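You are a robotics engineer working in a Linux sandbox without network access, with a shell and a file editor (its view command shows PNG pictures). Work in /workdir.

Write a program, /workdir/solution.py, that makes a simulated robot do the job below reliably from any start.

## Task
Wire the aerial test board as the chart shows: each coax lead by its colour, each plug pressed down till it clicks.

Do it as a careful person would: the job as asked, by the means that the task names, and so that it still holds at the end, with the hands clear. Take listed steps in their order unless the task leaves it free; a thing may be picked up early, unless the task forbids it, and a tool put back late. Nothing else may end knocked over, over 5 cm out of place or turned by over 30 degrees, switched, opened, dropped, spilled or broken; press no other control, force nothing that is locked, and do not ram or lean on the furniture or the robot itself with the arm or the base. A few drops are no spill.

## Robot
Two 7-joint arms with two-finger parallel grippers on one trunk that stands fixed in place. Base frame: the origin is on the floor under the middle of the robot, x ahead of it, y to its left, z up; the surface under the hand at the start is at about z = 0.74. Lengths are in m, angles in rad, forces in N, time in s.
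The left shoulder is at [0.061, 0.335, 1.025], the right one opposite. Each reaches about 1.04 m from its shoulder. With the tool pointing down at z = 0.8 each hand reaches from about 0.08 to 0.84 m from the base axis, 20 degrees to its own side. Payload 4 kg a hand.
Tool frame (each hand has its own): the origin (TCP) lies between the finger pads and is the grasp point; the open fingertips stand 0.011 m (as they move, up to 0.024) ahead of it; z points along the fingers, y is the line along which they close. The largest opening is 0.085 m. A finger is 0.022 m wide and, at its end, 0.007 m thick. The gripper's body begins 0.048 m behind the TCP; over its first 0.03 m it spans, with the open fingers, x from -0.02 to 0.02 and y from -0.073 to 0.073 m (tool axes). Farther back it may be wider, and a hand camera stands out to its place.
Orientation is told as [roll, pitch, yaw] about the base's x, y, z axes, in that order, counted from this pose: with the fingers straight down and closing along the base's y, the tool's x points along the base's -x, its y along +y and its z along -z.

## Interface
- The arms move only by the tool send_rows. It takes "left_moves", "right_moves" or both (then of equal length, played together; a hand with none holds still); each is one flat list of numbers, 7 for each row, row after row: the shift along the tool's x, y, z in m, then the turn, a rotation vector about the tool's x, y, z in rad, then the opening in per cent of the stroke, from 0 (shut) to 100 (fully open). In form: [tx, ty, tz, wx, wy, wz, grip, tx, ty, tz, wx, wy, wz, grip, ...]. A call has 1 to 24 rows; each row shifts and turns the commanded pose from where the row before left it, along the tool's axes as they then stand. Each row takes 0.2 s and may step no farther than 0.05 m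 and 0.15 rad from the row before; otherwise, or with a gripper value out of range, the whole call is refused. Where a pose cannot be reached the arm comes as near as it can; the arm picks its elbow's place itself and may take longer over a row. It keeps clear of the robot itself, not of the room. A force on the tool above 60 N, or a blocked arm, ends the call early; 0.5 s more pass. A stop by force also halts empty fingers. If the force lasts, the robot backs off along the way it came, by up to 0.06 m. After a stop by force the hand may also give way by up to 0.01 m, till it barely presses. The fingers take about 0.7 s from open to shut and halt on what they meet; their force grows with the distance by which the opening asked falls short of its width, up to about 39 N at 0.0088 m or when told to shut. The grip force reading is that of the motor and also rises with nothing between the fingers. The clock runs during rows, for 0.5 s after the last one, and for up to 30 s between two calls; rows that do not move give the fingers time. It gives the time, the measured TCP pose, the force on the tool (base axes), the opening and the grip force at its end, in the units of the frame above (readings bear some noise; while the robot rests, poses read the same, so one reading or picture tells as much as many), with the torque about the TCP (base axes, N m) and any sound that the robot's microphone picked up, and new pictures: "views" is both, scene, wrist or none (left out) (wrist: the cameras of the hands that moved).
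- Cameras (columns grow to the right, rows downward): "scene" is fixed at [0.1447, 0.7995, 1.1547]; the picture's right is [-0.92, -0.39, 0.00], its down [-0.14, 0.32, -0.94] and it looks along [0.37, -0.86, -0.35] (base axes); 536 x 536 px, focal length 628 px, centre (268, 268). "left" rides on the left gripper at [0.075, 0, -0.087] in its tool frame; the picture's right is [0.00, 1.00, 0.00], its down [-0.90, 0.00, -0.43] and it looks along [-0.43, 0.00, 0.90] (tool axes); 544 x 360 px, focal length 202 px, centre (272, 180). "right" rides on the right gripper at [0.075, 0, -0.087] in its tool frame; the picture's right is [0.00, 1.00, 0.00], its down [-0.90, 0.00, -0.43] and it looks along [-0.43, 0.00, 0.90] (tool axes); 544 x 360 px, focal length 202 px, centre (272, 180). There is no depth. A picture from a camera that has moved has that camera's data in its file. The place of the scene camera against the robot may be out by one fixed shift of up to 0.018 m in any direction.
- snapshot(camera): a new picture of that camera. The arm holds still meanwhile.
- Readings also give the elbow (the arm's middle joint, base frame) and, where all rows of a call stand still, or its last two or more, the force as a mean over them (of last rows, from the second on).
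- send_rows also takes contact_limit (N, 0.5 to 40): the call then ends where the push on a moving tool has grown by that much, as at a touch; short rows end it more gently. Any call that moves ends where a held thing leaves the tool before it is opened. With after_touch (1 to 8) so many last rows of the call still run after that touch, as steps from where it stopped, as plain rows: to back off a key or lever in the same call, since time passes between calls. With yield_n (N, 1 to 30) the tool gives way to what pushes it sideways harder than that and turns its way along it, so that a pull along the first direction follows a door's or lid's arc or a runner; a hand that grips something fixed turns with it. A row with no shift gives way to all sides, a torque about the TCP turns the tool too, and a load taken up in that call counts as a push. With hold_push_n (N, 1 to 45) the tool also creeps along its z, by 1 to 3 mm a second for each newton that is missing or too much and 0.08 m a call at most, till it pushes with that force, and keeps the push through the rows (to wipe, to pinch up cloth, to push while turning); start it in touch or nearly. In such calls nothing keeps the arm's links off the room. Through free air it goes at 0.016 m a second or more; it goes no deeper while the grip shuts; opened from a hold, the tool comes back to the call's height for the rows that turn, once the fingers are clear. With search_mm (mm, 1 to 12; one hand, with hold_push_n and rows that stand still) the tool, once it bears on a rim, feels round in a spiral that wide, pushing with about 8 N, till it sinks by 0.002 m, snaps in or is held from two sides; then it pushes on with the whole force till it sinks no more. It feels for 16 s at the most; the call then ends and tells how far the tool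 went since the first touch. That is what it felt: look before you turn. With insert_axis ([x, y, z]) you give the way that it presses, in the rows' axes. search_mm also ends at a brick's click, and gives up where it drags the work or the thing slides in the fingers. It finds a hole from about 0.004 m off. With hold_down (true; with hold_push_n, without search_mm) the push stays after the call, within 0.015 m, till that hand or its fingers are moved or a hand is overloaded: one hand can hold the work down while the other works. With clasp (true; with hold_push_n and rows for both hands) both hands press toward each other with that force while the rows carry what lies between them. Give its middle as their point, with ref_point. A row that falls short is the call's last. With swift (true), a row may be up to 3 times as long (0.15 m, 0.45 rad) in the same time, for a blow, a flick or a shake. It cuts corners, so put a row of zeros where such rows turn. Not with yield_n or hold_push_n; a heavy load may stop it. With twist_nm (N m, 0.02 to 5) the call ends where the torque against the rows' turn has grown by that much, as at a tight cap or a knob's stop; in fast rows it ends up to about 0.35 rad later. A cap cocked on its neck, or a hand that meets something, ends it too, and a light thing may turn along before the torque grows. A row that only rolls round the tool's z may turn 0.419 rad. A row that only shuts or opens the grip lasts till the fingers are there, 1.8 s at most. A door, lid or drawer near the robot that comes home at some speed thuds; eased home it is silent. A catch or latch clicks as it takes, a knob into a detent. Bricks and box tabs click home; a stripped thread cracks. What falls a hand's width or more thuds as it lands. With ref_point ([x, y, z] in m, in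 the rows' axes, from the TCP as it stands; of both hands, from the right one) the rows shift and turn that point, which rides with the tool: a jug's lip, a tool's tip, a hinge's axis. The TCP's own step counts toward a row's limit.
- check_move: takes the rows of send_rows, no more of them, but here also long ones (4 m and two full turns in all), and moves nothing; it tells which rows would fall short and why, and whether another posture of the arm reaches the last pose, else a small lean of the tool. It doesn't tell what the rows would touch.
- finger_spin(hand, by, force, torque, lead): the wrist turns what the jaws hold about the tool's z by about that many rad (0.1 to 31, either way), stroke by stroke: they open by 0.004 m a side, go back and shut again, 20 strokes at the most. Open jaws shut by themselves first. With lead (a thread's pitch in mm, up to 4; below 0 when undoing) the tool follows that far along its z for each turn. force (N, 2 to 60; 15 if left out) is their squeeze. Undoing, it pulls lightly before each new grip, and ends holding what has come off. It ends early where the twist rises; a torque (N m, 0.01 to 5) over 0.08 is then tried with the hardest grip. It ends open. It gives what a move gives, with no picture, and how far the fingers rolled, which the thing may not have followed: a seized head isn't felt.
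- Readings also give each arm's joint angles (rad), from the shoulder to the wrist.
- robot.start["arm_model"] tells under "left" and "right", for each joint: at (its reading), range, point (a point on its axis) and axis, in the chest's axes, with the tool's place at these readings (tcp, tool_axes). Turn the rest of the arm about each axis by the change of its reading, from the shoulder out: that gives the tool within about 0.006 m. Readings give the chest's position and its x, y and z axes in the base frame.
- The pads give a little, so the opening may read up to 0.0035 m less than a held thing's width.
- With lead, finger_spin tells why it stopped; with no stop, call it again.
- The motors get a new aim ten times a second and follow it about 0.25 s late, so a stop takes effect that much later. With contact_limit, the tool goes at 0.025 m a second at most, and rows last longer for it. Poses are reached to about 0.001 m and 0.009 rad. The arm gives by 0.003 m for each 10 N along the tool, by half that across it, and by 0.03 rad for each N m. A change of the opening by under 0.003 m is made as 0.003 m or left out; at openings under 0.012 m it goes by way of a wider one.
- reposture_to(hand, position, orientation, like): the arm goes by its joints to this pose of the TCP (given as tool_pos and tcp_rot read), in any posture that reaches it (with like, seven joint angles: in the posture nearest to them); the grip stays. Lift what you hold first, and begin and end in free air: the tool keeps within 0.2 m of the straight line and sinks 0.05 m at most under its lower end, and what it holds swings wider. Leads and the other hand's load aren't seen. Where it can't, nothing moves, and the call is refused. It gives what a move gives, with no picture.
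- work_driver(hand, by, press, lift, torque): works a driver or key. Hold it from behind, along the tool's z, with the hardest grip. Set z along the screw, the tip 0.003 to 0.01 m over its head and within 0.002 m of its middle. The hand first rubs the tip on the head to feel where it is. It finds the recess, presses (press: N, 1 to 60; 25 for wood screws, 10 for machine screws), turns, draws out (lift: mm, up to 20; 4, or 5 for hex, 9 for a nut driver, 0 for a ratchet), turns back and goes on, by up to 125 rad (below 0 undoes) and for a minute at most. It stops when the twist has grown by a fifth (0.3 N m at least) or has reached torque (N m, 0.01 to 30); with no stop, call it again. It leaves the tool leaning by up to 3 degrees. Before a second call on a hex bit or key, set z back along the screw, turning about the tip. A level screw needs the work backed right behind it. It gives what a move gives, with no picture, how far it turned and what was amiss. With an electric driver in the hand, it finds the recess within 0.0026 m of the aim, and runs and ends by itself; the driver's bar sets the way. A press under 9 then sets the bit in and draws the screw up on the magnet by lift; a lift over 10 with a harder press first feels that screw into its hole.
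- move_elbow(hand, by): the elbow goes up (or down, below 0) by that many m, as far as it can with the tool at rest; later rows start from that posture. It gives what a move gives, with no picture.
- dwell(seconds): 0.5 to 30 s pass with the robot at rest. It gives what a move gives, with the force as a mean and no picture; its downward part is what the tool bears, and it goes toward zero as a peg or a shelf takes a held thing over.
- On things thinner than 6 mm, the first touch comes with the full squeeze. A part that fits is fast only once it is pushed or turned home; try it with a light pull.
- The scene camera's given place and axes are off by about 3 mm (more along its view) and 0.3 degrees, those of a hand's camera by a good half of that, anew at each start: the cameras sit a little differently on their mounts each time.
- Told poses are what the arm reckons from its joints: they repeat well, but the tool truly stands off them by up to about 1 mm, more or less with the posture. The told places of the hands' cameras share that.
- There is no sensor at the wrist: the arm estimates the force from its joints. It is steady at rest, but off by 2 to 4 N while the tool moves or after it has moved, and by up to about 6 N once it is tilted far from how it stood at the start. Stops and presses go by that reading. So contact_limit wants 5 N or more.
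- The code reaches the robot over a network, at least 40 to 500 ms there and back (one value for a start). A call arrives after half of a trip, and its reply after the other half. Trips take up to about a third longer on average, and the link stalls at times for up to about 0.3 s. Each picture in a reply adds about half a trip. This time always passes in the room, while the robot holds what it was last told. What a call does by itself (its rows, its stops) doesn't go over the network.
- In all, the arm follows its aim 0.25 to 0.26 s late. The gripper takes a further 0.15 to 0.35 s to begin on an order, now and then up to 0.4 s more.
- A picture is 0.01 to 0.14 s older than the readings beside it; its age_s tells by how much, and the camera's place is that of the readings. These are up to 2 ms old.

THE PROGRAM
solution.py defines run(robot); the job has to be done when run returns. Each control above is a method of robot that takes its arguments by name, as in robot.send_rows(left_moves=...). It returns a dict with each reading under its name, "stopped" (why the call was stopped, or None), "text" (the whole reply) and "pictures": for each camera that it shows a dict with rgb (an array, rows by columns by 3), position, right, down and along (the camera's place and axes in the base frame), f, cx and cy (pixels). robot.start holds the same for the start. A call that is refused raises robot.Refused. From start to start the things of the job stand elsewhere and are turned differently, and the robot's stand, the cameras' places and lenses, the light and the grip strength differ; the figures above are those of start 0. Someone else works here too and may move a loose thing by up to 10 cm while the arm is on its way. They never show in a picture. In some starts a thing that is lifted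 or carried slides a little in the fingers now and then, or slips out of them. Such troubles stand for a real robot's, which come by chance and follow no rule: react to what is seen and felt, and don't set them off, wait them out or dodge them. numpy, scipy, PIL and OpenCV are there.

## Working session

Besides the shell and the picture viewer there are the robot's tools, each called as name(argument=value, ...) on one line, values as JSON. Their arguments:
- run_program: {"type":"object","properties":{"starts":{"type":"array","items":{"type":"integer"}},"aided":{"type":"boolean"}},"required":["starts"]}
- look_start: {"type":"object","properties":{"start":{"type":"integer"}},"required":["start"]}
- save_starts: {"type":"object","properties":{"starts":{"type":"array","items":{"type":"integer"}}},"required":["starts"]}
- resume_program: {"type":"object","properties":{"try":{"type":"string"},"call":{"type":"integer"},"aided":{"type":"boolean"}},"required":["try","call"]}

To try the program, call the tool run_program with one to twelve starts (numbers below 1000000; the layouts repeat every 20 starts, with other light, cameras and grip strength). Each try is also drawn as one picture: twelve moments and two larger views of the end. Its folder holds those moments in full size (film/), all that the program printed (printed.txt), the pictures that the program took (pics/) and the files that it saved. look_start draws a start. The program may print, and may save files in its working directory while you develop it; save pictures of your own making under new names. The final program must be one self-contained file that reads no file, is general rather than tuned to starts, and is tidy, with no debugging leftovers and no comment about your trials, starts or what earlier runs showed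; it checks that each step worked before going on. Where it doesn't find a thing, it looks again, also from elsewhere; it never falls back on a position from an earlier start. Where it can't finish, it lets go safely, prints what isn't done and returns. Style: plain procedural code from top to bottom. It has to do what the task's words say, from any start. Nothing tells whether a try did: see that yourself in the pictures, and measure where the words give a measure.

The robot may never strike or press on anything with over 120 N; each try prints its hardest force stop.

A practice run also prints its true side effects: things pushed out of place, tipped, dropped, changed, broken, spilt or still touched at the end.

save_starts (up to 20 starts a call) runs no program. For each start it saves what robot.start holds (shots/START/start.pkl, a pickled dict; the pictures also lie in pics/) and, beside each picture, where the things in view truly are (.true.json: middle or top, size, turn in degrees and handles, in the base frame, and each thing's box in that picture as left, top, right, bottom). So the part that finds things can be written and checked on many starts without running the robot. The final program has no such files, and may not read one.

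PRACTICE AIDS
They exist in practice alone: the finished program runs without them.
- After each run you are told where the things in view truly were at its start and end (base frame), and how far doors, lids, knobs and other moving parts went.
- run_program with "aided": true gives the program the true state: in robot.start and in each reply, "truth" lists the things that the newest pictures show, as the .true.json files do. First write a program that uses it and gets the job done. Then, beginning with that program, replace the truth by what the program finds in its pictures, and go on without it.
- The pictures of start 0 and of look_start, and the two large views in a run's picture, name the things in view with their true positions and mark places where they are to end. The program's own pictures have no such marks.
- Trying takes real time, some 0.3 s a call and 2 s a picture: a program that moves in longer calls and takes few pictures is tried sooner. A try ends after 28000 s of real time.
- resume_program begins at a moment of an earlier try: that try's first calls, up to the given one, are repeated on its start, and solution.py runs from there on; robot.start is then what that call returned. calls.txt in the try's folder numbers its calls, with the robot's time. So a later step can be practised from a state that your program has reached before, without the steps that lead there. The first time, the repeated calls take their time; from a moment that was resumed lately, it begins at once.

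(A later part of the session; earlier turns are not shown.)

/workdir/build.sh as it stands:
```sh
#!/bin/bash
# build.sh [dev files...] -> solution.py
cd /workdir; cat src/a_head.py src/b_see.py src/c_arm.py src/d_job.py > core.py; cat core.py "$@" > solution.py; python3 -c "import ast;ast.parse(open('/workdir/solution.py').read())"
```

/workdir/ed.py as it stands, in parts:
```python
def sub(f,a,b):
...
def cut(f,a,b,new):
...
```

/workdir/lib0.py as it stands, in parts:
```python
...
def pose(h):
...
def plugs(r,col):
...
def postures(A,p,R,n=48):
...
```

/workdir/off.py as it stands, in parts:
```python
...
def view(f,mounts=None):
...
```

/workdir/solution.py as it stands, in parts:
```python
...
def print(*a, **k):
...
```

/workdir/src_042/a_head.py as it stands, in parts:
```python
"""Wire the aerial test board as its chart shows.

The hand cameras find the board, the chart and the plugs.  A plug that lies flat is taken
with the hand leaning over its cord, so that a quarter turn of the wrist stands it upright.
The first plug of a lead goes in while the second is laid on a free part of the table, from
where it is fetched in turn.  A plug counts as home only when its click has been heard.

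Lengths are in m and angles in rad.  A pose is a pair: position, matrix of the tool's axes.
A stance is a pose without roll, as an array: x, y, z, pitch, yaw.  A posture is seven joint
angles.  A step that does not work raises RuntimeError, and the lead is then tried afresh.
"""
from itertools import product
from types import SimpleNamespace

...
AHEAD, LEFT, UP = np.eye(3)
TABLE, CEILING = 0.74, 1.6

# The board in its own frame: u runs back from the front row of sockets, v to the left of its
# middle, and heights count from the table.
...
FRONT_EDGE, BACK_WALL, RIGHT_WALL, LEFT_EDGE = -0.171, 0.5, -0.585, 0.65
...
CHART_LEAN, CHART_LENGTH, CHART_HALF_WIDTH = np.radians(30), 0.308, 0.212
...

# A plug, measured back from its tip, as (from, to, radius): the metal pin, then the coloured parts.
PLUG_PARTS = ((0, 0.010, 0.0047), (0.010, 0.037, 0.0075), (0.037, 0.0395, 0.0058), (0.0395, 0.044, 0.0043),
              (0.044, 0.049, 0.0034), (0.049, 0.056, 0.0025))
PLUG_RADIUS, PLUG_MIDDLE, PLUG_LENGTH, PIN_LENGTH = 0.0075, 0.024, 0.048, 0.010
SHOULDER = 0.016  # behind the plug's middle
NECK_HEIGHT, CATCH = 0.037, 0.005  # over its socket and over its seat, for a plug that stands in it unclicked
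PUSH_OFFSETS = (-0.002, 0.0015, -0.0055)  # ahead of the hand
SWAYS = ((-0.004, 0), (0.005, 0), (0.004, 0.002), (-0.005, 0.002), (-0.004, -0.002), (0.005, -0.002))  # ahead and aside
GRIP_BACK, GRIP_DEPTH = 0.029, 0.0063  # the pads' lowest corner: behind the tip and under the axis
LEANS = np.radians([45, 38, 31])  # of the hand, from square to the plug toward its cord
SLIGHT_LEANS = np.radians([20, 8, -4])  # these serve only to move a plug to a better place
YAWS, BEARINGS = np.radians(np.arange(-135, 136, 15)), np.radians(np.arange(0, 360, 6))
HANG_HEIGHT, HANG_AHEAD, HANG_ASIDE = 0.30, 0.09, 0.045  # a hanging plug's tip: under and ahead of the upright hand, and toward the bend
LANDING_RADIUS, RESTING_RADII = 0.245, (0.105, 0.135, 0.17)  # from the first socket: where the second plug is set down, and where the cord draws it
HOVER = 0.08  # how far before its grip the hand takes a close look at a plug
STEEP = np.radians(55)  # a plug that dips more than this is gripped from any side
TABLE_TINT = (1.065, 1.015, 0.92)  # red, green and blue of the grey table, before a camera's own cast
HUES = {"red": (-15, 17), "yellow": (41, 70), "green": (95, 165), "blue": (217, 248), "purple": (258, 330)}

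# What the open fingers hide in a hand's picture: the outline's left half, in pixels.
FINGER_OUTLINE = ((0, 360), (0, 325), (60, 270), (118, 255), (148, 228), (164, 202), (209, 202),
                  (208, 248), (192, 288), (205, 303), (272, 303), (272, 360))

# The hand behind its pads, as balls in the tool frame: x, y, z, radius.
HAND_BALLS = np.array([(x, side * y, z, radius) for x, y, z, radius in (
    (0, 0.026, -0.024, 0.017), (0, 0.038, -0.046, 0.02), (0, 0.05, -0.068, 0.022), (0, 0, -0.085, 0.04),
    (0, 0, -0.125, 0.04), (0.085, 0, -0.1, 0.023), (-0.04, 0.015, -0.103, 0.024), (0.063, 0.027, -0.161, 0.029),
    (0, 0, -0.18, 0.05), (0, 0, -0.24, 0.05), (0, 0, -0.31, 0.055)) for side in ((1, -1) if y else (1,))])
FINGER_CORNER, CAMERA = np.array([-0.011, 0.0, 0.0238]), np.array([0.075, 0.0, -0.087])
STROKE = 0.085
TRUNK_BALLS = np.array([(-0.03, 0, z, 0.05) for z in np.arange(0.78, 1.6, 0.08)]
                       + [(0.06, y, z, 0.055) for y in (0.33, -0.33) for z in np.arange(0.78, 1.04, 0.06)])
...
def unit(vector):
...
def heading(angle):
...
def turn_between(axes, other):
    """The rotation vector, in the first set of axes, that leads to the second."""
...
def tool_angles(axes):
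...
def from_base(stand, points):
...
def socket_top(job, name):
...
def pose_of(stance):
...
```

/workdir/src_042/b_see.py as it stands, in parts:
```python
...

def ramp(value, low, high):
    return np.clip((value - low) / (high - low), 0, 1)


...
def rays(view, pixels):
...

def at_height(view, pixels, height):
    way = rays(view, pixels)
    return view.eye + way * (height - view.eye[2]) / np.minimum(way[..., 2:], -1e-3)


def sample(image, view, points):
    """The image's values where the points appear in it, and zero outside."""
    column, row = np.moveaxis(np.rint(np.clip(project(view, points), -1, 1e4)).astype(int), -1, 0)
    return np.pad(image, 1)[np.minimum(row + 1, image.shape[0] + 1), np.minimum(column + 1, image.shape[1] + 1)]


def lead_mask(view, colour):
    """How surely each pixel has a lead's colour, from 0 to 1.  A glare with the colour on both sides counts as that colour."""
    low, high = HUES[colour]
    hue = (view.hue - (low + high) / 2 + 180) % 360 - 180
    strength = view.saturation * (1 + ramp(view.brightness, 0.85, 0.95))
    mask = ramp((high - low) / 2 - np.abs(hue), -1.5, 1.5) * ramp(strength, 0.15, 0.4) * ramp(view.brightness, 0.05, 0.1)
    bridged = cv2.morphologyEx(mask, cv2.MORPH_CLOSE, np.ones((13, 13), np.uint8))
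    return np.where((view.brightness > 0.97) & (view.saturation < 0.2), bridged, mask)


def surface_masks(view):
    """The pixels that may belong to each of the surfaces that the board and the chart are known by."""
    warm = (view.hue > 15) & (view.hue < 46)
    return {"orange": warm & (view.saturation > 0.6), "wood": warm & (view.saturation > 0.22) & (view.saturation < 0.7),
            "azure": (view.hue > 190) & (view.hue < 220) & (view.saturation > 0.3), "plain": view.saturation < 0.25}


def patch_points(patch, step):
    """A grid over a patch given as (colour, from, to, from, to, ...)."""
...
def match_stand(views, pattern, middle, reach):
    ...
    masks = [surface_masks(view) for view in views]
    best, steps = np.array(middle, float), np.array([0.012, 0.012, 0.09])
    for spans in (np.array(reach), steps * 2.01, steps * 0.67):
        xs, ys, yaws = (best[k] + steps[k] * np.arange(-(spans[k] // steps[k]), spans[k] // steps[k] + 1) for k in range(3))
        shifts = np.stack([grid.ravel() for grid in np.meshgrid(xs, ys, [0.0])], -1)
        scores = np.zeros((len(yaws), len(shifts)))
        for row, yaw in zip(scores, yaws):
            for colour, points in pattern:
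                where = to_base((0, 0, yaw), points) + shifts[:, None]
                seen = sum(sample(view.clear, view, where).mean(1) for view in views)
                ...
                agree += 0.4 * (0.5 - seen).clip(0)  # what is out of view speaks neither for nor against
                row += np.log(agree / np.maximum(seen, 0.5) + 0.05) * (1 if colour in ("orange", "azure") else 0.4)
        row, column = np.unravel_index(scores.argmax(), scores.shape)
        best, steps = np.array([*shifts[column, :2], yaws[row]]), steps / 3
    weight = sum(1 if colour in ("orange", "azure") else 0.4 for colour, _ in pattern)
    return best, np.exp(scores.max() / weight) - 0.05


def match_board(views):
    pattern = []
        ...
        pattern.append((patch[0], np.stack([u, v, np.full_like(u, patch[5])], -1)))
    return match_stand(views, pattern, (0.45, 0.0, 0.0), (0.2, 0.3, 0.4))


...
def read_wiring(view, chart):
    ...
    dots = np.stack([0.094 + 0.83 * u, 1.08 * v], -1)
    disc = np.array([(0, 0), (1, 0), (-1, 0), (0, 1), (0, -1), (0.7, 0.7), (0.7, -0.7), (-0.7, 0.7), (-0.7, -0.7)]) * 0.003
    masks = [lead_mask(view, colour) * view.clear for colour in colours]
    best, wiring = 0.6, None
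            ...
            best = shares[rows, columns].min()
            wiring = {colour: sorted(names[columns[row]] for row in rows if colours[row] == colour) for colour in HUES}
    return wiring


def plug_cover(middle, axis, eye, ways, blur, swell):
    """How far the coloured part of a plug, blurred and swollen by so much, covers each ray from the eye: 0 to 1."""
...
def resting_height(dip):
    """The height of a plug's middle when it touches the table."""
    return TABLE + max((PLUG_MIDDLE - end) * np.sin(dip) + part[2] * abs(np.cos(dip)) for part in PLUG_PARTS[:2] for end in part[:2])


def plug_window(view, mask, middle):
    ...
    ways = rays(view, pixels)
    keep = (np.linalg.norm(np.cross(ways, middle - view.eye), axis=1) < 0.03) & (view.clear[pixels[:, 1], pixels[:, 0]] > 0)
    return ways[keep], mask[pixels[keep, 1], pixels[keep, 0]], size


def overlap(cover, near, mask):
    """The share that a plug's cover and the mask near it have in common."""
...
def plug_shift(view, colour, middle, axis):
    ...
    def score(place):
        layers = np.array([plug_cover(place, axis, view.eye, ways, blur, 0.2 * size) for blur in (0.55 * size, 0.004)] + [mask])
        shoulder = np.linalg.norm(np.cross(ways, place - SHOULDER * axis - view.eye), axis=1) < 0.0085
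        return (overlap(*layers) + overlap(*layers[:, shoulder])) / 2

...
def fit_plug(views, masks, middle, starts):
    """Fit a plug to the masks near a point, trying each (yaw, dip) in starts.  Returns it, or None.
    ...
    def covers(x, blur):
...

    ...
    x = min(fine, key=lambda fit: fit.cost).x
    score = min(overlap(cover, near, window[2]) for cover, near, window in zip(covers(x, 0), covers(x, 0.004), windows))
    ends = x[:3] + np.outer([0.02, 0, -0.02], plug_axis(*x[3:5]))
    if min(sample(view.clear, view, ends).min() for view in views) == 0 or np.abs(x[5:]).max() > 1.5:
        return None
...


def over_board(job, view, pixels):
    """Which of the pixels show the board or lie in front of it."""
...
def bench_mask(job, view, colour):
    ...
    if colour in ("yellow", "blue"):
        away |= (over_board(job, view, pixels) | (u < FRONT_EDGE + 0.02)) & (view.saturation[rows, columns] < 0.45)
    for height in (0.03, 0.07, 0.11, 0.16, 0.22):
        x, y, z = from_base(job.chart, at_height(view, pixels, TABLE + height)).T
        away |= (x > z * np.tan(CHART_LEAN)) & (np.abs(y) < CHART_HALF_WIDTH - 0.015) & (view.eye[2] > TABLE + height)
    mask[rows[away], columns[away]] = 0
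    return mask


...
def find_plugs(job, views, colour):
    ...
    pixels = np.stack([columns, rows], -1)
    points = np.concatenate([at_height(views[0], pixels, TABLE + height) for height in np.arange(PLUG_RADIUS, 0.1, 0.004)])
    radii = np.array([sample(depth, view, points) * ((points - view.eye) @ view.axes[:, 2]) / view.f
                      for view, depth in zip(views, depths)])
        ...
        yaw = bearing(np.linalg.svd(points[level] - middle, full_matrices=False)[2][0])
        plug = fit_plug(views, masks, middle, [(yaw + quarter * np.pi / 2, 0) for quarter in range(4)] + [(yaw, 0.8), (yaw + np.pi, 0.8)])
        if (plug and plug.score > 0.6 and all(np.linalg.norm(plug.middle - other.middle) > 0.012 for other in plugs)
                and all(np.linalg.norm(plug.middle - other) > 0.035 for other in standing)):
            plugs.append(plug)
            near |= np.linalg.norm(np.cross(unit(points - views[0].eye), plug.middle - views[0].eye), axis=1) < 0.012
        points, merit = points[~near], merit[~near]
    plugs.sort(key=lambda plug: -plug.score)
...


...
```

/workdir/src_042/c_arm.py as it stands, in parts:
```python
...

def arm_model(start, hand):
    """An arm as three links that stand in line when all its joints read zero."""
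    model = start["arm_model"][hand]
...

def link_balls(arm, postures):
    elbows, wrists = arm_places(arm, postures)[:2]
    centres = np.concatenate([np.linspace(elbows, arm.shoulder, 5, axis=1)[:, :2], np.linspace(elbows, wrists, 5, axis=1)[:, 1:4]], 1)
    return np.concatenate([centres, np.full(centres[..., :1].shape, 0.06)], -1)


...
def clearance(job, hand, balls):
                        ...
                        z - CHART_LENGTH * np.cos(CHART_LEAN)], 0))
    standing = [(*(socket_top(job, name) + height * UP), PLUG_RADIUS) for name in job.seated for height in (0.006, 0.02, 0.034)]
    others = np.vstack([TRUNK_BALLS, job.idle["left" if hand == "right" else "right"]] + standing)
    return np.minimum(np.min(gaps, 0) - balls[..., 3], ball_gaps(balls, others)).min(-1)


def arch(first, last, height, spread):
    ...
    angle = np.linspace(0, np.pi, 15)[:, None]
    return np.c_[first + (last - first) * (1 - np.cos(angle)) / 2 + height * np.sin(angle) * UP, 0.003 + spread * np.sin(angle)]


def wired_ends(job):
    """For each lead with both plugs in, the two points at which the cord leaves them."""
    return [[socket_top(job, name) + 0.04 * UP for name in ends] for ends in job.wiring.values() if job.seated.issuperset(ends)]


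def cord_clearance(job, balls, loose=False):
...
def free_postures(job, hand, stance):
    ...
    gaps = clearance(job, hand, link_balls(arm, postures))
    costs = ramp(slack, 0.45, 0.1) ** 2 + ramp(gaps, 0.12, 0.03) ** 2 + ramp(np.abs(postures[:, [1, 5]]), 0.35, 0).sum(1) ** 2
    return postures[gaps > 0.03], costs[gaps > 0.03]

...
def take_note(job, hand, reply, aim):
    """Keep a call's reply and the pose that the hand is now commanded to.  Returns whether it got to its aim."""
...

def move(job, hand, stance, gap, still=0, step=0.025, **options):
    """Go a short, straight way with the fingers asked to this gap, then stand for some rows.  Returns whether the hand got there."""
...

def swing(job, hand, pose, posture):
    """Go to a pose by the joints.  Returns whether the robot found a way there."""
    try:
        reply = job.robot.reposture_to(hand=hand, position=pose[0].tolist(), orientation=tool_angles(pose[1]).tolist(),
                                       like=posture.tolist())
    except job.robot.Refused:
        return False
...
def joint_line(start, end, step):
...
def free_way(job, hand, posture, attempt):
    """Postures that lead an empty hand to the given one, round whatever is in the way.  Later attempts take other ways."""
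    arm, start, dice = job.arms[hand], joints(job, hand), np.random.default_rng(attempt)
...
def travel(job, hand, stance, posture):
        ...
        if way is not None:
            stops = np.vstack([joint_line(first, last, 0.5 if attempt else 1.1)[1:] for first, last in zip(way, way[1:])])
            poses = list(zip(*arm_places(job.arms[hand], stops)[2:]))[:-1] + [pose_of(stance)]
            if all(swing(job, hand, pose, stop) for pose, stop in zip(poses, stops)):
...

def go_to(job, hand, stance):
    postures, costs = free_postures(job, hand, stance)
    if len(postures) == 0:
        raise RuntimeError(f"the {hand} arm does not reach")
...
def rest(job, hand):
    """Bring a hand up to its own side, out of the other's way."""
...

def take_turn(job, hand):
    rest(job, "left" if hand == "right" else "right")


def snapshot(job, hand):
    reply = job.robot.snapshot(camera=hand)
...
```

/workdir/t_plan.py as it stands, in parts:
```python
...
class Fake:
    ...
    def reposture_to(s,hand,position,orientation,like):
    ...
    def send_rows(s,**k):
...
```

```bash
cd /workdir && ./build.sh && awk 'length>120{c++} END{print c}' solution.py; for f in src/*.py; do awk -v f=$(basename $f) 'length>120{print f":"FNR": "length}' $f; done | tr '\n' ' '; which black yapf autopep8 pyflakes flake8 pylint ruff; python3 - <<'E'
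import ast,re
s=open('/workdir/solution.py').read();t=ast.parse(s)
names=[]
for n in t.body:
    if isinstance(n,ast.FunctionDef): names.append(n.name)
    elif isinstance(n,ast.Assign):
        for x in ast.walk(n.targets[0]):
            if isinstance(x,ast.Name): names.append(x.id)
for n in names:
    c=len(re.findall(r'\b'+n+r'\b',s))
    if c<2: print('unused',n)
print([n.name for n in t.body if isinstance(n,ast.FunctionDef) and not ast.get_docstring(n)])
for n in t.body:
    if isinstance(n,ast.FunctionDef):
        used={x.id for x in ast.walk(n) if isinstance(x,ast.Name) and isinstance(x.ctx,ast.Load)}
        for a in n.args.args:
            if a.arg not in used: print('unused arg',n.name,a.arg)
        for x in ast.walk(n):
            if isinstance(x,ast.Name) and isinstance(x.ctx,ast.Store) and x.id not in used and x.id!='_': print('unused var',n.name,x.id)
E
```

```text
62
a_head.py:69: 137 a_head.py:70: 148 b_see.py:58: 127 b_see.py:62: 121 b_see.py:86: 124 b_see.py:161: 123 b_see.py:195: 133 b_see.py:205: 124 b_see.py:222: 128 b_see.py:275: 121 b_see.py:302: 123 b_see.py:318: 138 c_arm.py:65: 134 c_arm.py:90: 128 c_arm.py:98: 128 c_arm.py:103: 128 c_arm.py:131: 126 c_arm.py:189: 133 c_arm.py:242: 123 c_arm.py:265: 122 d_job.py:68: 124 d_job.py:69: 128 d_job.py:147: 134 d_job.py:164: 134 d_job.py:168: 121 d_job.py:174: 138 d_job.py:179: 138 d_job.py:186: 127 d_job.py:188: 129 d_job.py:190: 132 d_job.py:191: 151 d_job.py:198: 129 d_job.py:199: 129 d_job.py:210: 125 d_job.py:215: 123 d_job.py:217: 140 d_job.py:231: 146 d_job.py:232: 129 d_job.py:235: 126 d_job.py:242: 130 d_job.py:250: 146 d_job.py:262: 124 d_job.py:273: 175 d_job.py:276: 133 d_job.py:285: 132 d_job.py:286: 122 d_job.py:294: 130 d_job.py:304: 128 d_job.py:309: 142 d_job.py:324: 127 d_job.py:385: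 126 d_job.py:441: 143 d_job.py:454: 128 d_job.py:464: 132 d_job.py:483: 122 d_job.py:558: 126 d_job.py:596: 131 d_job.py:599: 131 d_job.py:606: 121 d_job.py:611: 127 d_job.py:623: 121 d_job.py:636: 136 unused PLUG_LENGTH
['unit', 'heading', 'bearing', 'wrap', 'tool_axes', 'tool_angles', 'from_base', 'socket_top', 'seated_middle', 'pose_of', 'shifted', 'ramp', 'project', 'rays', 'at_height', 'match_board', 'match_chart', 'plug_axis', 'link_balls', 'joints', 'measured_pose', 'set_fingers', 'joint_line', 'go_to', 'take_turn', 'snapshot', 'side_of', 'over_socket', 'drawn_back', 'holds_plug', 'check_grip', 'aimed_stance', 'unwired', 'wire_lead', 'wire_board', 'clear_hands', 'run']which: no black in (/usr/local/sbin:/usr/local/bin:/usr/sbin:/usr/bin:/sbin:/bin)
which: no yapf in (/usr/local/sbin:/usr/local/bin:/usr/sbin:/usr/bin:/sbin:/bin)
which: no autopep8 in (/usr/local/sbin:/usr/local/bin:/usr/sbin:/usr/bin:/sbin:/bin)
which: no pyflakes in (/usr/local/sbin:/usr/local/bin:/usr/sbin:/usr/bin:/sbin:/bin)
which: no flake8 in (/usr/local/sbin:/usr/local/bin:/usr/sbin:/usr/bin:/sbin:/bin)
which: no pylint in (/usr/local/sbin:/usr/local/bin:/usr/sbin:/usr/bin:/sbin:/bin)
which: no ruff in (/usr/local/sbin:/usr/local/bin:/usr/sbin:/usr/bin:/sbin:/bin)
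```

```bash
cd /workdir && cp core.py core_042.py && cat ed.py && cat > e_tidy1.py <<'E'
from ed import *
# ---- head
sub(A,'''"""Wire the aerial test board as its chart shows.

The hand cameras find the board, the chart and the plugs.  A plug that lies flat is taken
with the hand leaning over its cord, so that a quarter turn of the wrist stands it upright.
The first plug of a lead goes in while the second is laid on a free part of the table, from
where it is fetched in turn.  A plug counts as home only when its click has been heard.

Lengths are in m and angles in rad.  A pose is a pair: position, matrix of the tool's axes.
A stance is a pose without roll, as an array: x, y, z, pitch, yaw.  A posture is seven joint
angles.  A step that does not work raises RuntimeError, and the lead is then tried afresh.
"""''','''"""Wire the aerial test board as its chart shows.

The hand cameras find the board, the chart and the plugs.  A plug that lies flat is taken
with the hand leaning over its cord, so that a quarter turn of the wrist stands it upright.
The first plug of a lead goes in while the second is laid on a free part of the table, from
where it is fetched in turn.  A plug counts as home only when its click has been heard.

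Lengths are in m and angles in rad.  A pose is a pair: position, matrix of the tool's axes.
A stance is a pose without roll, as an array: x, y, z, pitch, yaw.  A posture is seven joint
angles.  A stand is where a thing stands on the table: x, y, yaw.  The job holds all that is
known so far (see new_job).  A step that does not work raises RuntimeError, and the lead is
then looked for and tried afresh.
"""''')
sub(A,'''TABLE, CEILING = 0.74, 1.6
''','''TABLE, CEILING = 0.74, 1.6
WORK_MIDDLE, WORK_REACH = (0.45, 0.0, 0.0), (0.2, 0.3, 0.4)  # the range of stands in which the board is looked for
''')
cut(A,"# A plug, measured back from its tip","# What the open fingers hide",'''# A plug, measured back from its tip, as (from, to, radius): the metal pin, then the coloured parts.
PLUG_PARTS = ((0, 0.010, 0.0047), (0.010, 0.037, 0.0075), (0.037, 0.0395, 0.0058), (0.0395, 0.044, 0.0043),
              (0.044, 0.049, 0.0034), (0.049, 0.056, 0.0025))
PLUG_RADIUS, PLUG_MIDDLE, PIN_LENGTH = 0.0075, 0.024, 0.010
SHOULDER = 0.016  # behind the plug's middle
NECK_HEIGHT, CATCH = 0.037, 0.005  # over its socket and over its seat, for a plug that stands in it unclicked

# Gripping.
GRIP_BACK, GRIP_DEPTH = 0.029, 0.0063  # the pads' lowest corner: behind the tip and under the axis
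LEANS = np.radians([45, 38, 31])  # of the hand, from square to the plug toward its cord
SLIGHT_LEANS = np.radians([20, 8, -4])  # these serve only to move a plug to a better place
HOVER = 0.08  # how far before its grip the hand takes a close look at a plug
STEEP = np.radians(55)  # a plug that dips more than this is gripped from any side

# Carrying.  The second plug of a lead hangs from the first, and is set down on the way.
YAWS, BEARINGS = np.radians(np.arange(-135, 136, 15)), np.radians(np.arange(0, 360, 6))
HANG_HEIGHT, HANG_AHEAD, HANG_ASIDE = 0.30, 0.09, 0.045  # its tip: under the hand, ahead and toward the cord's bend
LANDING_RADIUS = 0.245  # how far from the first socket it is set down
RESTS = ((0.105, 0.75), (0.135, 0.95), (0.17, 0.5))  # how near to that socket the cord may draw it, and how twisted

# Pressing, in the hand's direction.
PUSH_OFFSETS = (-0.002, 0.0015, -0.0055)  # ahead
SWAYS = ((-0.004, 0), (0.005, 0), (0.004, 0.002), (-0.005, 0.002), (-0.004, -0.002), (0.005, -0.002))  # ahead, aside

# Colours.
TABLE_TINT = (1.065, 1.015, 0.92)  # red, green and blue of the grey table, before a camera's own cast
HUES = {"red": (-15, 17), "yellow": (41, 70), "green": (95, 165), "blue": (217, 248), "purple": (258, 330)}

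''')
# ---- see
sub(B,'''    return np.pad(image, 1)[np.minimum(row + 1, image.shape[0] + 1), np.minimum(column + 1, image.shape[1] + 1)]
''','''    return np.pad(image, 1)[np.minimum(row, image.shape[0]) + 1, np.minimum(column, image.shape[1]) + 1]
''')
sub(B,'''    """How surely each pixel has a lead's colour, from 0 to 1.  A glare with the colour on both sides counts as that colour."""''',
'''    """How surely each pixel has a lead's colour, from 0 to 1.  A glare inside that colour counts as it."""''')
sub(B,'''    mask = ramp((high - low) / 2 - np.abs(hue), -1.5, 1.5) * ramp(strength, 0.15, 0.4) * ramp(view.brightness, 0.05, 0.1)
''','''    mask = ramp((high - low) / 2 - np.abs(hue), -1.5, 1.5) * ramp(strength, 0.15, 0.4)
    mask *= ramp(view.brightness, 0.05, 0.1)
''')
sub(B,'''    return {"orange": warm & (view.saturation > 0.6), "wood": warm & (view.saturation > 0.22) & (view.saturation < 0.7),
            "azure": (view.hue > 190) & (view.hue < 220) & (view.saturation > 0.3), "plain": view.saturation < 0.25}
''','''    return {"orange": warm & (view.saturation > 0.6),
            "wood": warm & (view.saturation > 0.22) & (view.saturation < 0.7),
            "azure": (view.hue > 190) & (view.hue < 220) & (view.saturation > 0.3),
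            "plain": view.saturation < 0.25}
''')
sub(B,'''    best, steps = np.array(middle, float), np.array([0.012, 0.012, 0.09])
    for spans in (np.array(reach), steps * 2.01, steps * 0.67):
        xs, ys, yaws = (best[k] + steps[k] * np.arange(-(spans[k] // steps[k]), spans[k] // steps[k] + 1) for k in range(3))
''','''    weights = [1 if colour in ("orange", "azure") else 0.4 for colour, _ in pattern]
    best, steps = np.array(middle, float), np.array([0.012, 0.012, 0.09])
    for counts in (np.array(reach) // steps, (6, 6, 6), (6, 6, 6)):
        xs, ys, yaws = (at + step * np.arange(-count, count + 1) for at, step, count in zip(best, steps, counts))
''')
sub(B,'''            for colour, points in pattern:
''','''            for (colour, points), weight in zip(pattern, weights):
''')
sub(B,'''+ 0.05) * (1 if colour in ("orange", "azure") else 0.4)
''','''+ 0.05) * weight
''')
sub(B,'''    weight = sum(1 if colour in ("orange", "azure") else 0.4 for colour, _ in pattern)
    return best, np.exp(scores.max() / weight) - 0.05
''','''    return best, np.exp(scores.max() / sum(weights)) - 0.05
''')
sub(B,"(0.45, 0.0, 0.0), (0.2, 0.3, 0.4))","WORK_MIDDLE, WORK_REACH)")
sub(B,'''    disc = np.array([(0, 0), (1, 0), (-1, 0), (0, 1), (0, -1), (0.7, 0.7), (0.7, -0.7), (-0.7, 0.7), (-0.7, -0.7)]) * 0.003
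''','''    disc = 0.003 * np.array([(0, 0)] + [heading(eighth * np.pi / 4)[:2] for eighth in range(8)])
''')
sub(B,'''            wiring = {colour: sorted(names[columns[row]] for row in rows if colours[row] == colour) for colour in HUES}
''','''            wiring = {colour: sorted(names[columns[row]] for row in rows if colours[row] == colour) for colour in HUES}
''')
sub(B,'''    return TABLE + max((PLUG_MIDDLE - end) * np.sin(dip) + part[2] * abs(np.cos(dip)) for part in PLUG_PARTS[:2] for end in part[:2])
''','''    return TABLE + max((PLUG_MIDDLE - end) * np.sin(dip) + radius * abs(np.cos(dip))
                       for *ends, radius in PLUG_PARTS[:2] for end in ends)
''')
sub(B,'''    keep = (np.linalg.norm(np.cross(ways, middle - view.eye), axis=1) < 0.03) & (view.clear[pixels[:, 1], pixels[:, 0]] > 0)
''','''    keep = (off_rays(view, ways, middle) < 0.03) & (view.clear[pixels[:, 1], pixels[:, 0]] > 0)
''')
sub(B,'''def at_height(view, pixels, height):
''','''def off_rays(view, ways, point):
    """How far a point lies from each of the rays."""
    return np.linalg.norm(np.cross(ways, point - view.eye), axis=1)


def at_height(view, pixels, height):
    """Where the pixels' rays come down to a height."""
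''')
sub(B,'''        layers = np.array([plug_cover(place, axis, view.eye, ways, blur, 0.2 * size) for blur in (0.55 * size, 0.004)] + [mask])
        shoulder = np.linalg.norm(np.cross(ways, place - SHOULDER * axis - view.eye), axis=1) < 0.0085
''','''        cover, near = (plug_cover(place, axis, view.eye, ways, blur, 0.2 * size) for blur in (0.55 * size, 0.004))
        layers, shoulder = np.array([cover, near, mask]), off_rays(view, ways, place - SHOULDER * axis) < 0.0085
''')
sub(B,'''    score = min(overlap(cover, near, window[2]) for cover, near, window in zip(covers(x, 0), covers(x, 0.004), windows))
''','''    score = min(map(overlap, covers(x, 0), covers(x, 0.004), [window[2] for window in windows]))
''')
sub(B,'''        away |= (over_board(job, view, pixels) | (u < FRONT_EDGE + 0.02)) & (view.saturation[rows, columns] < 0.45)
''','''        away |= (over_board(job, view, pixels) | (u < FRONT_EDGE + 0.02)) & (view.saturation[rows, columns] < 0.45)
''')
sub(B,'''    for height in (0.03, 0.07, 0.11, 0.16, 0.22):
        x, y, z = from_base(job.chart, at_height(view, pixels, TABLE + height)).T
        away |= (x > z * np.tan(CHART_LEAN)) & (np.abs(y) < CHART_HALF_WIDTH - 0.015) & (view.eye[2] > TABLE + height)
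''','''    for height in TABLE + np.array([0.03, 0.07, 0.11, 0.16, 0.22]):
        x, y, z = from_base(job.chart, at_height(view, pixels, height)).T
        away |= (x > z * np.tan(CHART_LEAN)) & (np.abs(y) < CHART_HALF_WIDTH - 0.015) & (view.eye[2] > height)
''')
sub(B,'''    points = np.concatenate([at_height(views[0], pixels, TABLE + height) for height in np.arange(PLUG_RADIUS, 0.1, 0.004)])
''','''    points = np.vstack([at_height(views[0], pixels, TABLE + height) for height in np.arange(PLUG_RADIUS, 0.1, 0.004)])
''')
sub(B,'''        plug = fit_plug(views, masks, middle, [(yaw + quarter * np.pi / 2, 0) for quarter in range(4)] + [(yaw, 0.8), (yaw + np.pi, 0.8)])
''','''        starts = [(yaw + quarter * np.pi / 2, 0) for quarter in range(4)] + [(yaw, 0.8), (yaw + np.pi, 0.8)]
        plug = fit_plug(views, masks, middle, starts)
''')
sub(B,'''            near |= np.linalg.norm(np.cross(unit(points - views[0].eye), plug.middle - views[0].eye), axis=1) < 0.012
''','''            near |= off_rays(views[0], unit(points - views[0].eye), plug.middle) < 0.012
''')
sub(B,'''def ramp(value, low, high):
''','''def ramp(value, low, high):
    """0 at low, 1 at high, and level beyond both."""
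''')
# ---- arm
sub(C,'''    centres = np.concatenate([np.linspace(elbows, arm.shoulder, 5, axis=1)[:, :2], np.linspace(elbows, wrists, 5, axis=1)[:, 1:4]], 1)
''','''    centres = np.concatenate([np.linspace(elbows, arm.shoulder, 5, axis=1)[:, :2],
                              np.linspace(elbows, wrists, 5, axis=1)[:, 1:4]], 1)
''')
sub(C,'''def link_balls(arm, postures):
''','''def link_balls(arm, postures):
    """The upper arm and the forearm, for an array of postures."""
''')
sub(C,'''    standing = [(*(socket_top(job, name) + height * UP), PLUG_RADIUS) for name in job.seated for height in (0.006, 0.02, 0.034)]
    others = np.vstack([TRUNK_BALLS, job.idle["left" if hand == "right" else "right"]] + standing)
''','''    standing = [(*(socket_top(job, name) + height * UP), PLUG_RADIUS)
                for name in job.seated for height in (0.006, 0.02, 0.034)]
    others = np.vstack([TRUNK_BALLS, job.idle[other_hand(hand)]] + standing)
''')
sub(C,'''def arm_model(start, hand):
''','''def other_hand(hand):
    return "left" if hand == "right" else "right"


def arm_model(start, hand):
''')
sub(C,'''    return np.c_[first + (last - first) * (1 - np.cos(angle)) / 2 + height * np.sin(angle) * UP, 0.003 + spread * np.sin(angle)]
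''','''    centres = first + (last - first) * (1 - np.cos(angle)) / 2 + height * np.sin(angle) * UP
    return np.c_[centres, 0.003 + spread * np.sin(angle)]
''')
sub(C,'''    return [[socket_top(job, name) + 0.04 * UP for name in ends] for ends in job.wiring.values() if job.seated.issuperset(ends)]
''','''    return [[socket_top(job, name) + 0.04 * UP for name in ends]
            for ends in job.wiring.values() if job.seated.issuperset(ends)]
''')
sub(C,'''    costs = ramp(slack, 0.45, 0.1) ** 2 + ramp(gaps, 0.12, 0.03) ** 2 + ramp(np.abs(postures[:, [1, 5]]), 0.35, 0).sum(1) ** 2
''','''    straight = ramp(np.abs(postures[:, [1, 5]]), 0.35, 0).sum(1)
    costs = ramp(slack, 0.45, 0.1) ** 2 + ramp(gaps, 0.12, 0.03) ** 2 + straight ** 2
''')
cut(C,"def move(job, hand","def swing(",'''def send(job, hand, rows, gap, aim, **options):
    """Send rows of shifts and turns, with the fingers asked to a gap.  Returns whether the hand got to its aim."""
    moves = [float(value) for row in rows for value in (*row, np.clip(100 * gap / STROKE, 0, 100))]
    try:
        reply = job.robot.send_rows(**{hand + "_moves": moves}, **options)
    except job.robot.Refused as refusal:
        raise RuntimeError(f"a move of the {hand} hand was refused: {refusal}") from refusal
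    return take_note(job, hand, reply, aim)


def move(job, hand, stance, gap, still=0, step=0.025, **options):
    """Go a short, straight way, then stand for some rows.  Returns whether the hand got there."""
    (position, axes), aim = job.aims[hand], pose_of(stance)
    shift, spin = aim[0] - position, turn_between(axes, aim[1])
    count = 1 + int(max(np.linalg.norm(shift) / step, np.linalg.norm(spin) / 0.12))
    rows = []
    for _ in range(count):
        rows.append(np.r_[axes.T @ shift, spin] / count)
        axes = axes @ Rotation.from_rotvec(spin / count).as_matrix()
    rows += [np.zeros(6)] * still
    for first in range(0, len(rows), 24):
        arrived = send(job, hand, rows[first:first + 24], gap, aim, **options)
        if job.reply["stopped"]:
            break
    return arrived


def set_fingers(job, hand, gap, rows=3):
    """Ask the fingers to a gap and give them some rows of time.  Returns the gap that they reach."""
    send(job, hand, np.zeros((rows, 6)), gap, job.aims[hand])
    return job.reply[hand + "_finger_gap"]


''')
sub(C,'''        reply = job.robot.reposture_to(hand=hand, position=pose[0].tolist(), orientation=tool_angles(pose[1]).tolist(),
                                       like=posture.tolist())
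''','''        reply = job.robot.reposture_to(hand=hand, position=pose[0].tolist(),
                                       orientation=tool_angles(pose[1]).tolist(), like=posture.tolist())
''')
sub(C,'''    """Postures that lead an empty hand to the given one, round whatever is in the way.  Later attempts take other ways."""''',
'''    """Postures that lead an empty hand to the given one, round what is in the way.  Each attempt takes another way."""''')
sub(C,'''            stops = np.vstack([joint_line(first, last, 0.5 if attempt else 1.1)[1:] for first, last in zip(way, way[1:])])
''','''            step = 0.5 if attempt else 1.1
            stops = np.vstack([joint_line(first, last, step)[1:] for first, last in zip(way, way[1:])])
''')
sub(C,'''def go_to(job, hand, stance):
''','''def go_to(job, hand, stance):
    """Take an empty hand to a stance, in a good posture near the present one."""
''')
sub(C,'''def take_turn(job, hand):
    rest(job, "left" if hand == "right" else "right")


''','')
sub(C,"    take_turn(job, hand)\n","    rest(job, other_hand(hand))\n")
E
python3 e_tidy1.py && ./build.sh && awk 'length>120{print FILENAME":"FNR": "length}' src/a_head.py src/b_see.py src/c_arm.py
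```

```text
def sub(f,a,b):
    s=open(f).read(); assert s.count(a)==1,(f,a,s.count(a)); open(f,'w').write(s.replace(a,b))
def cut(f,a,b,new):
    s=open(f).read(); i,j=s.index(a),(s.index(b) if b else len(s)); assert i<j; open(f,'w').write(s[:i]+new+s[j:])
A,B,C,D=('src/'+x for x in('a_head.py','b_see.py','c_arm.py','d_job.py'))
src/b_see.py:286: 121
```

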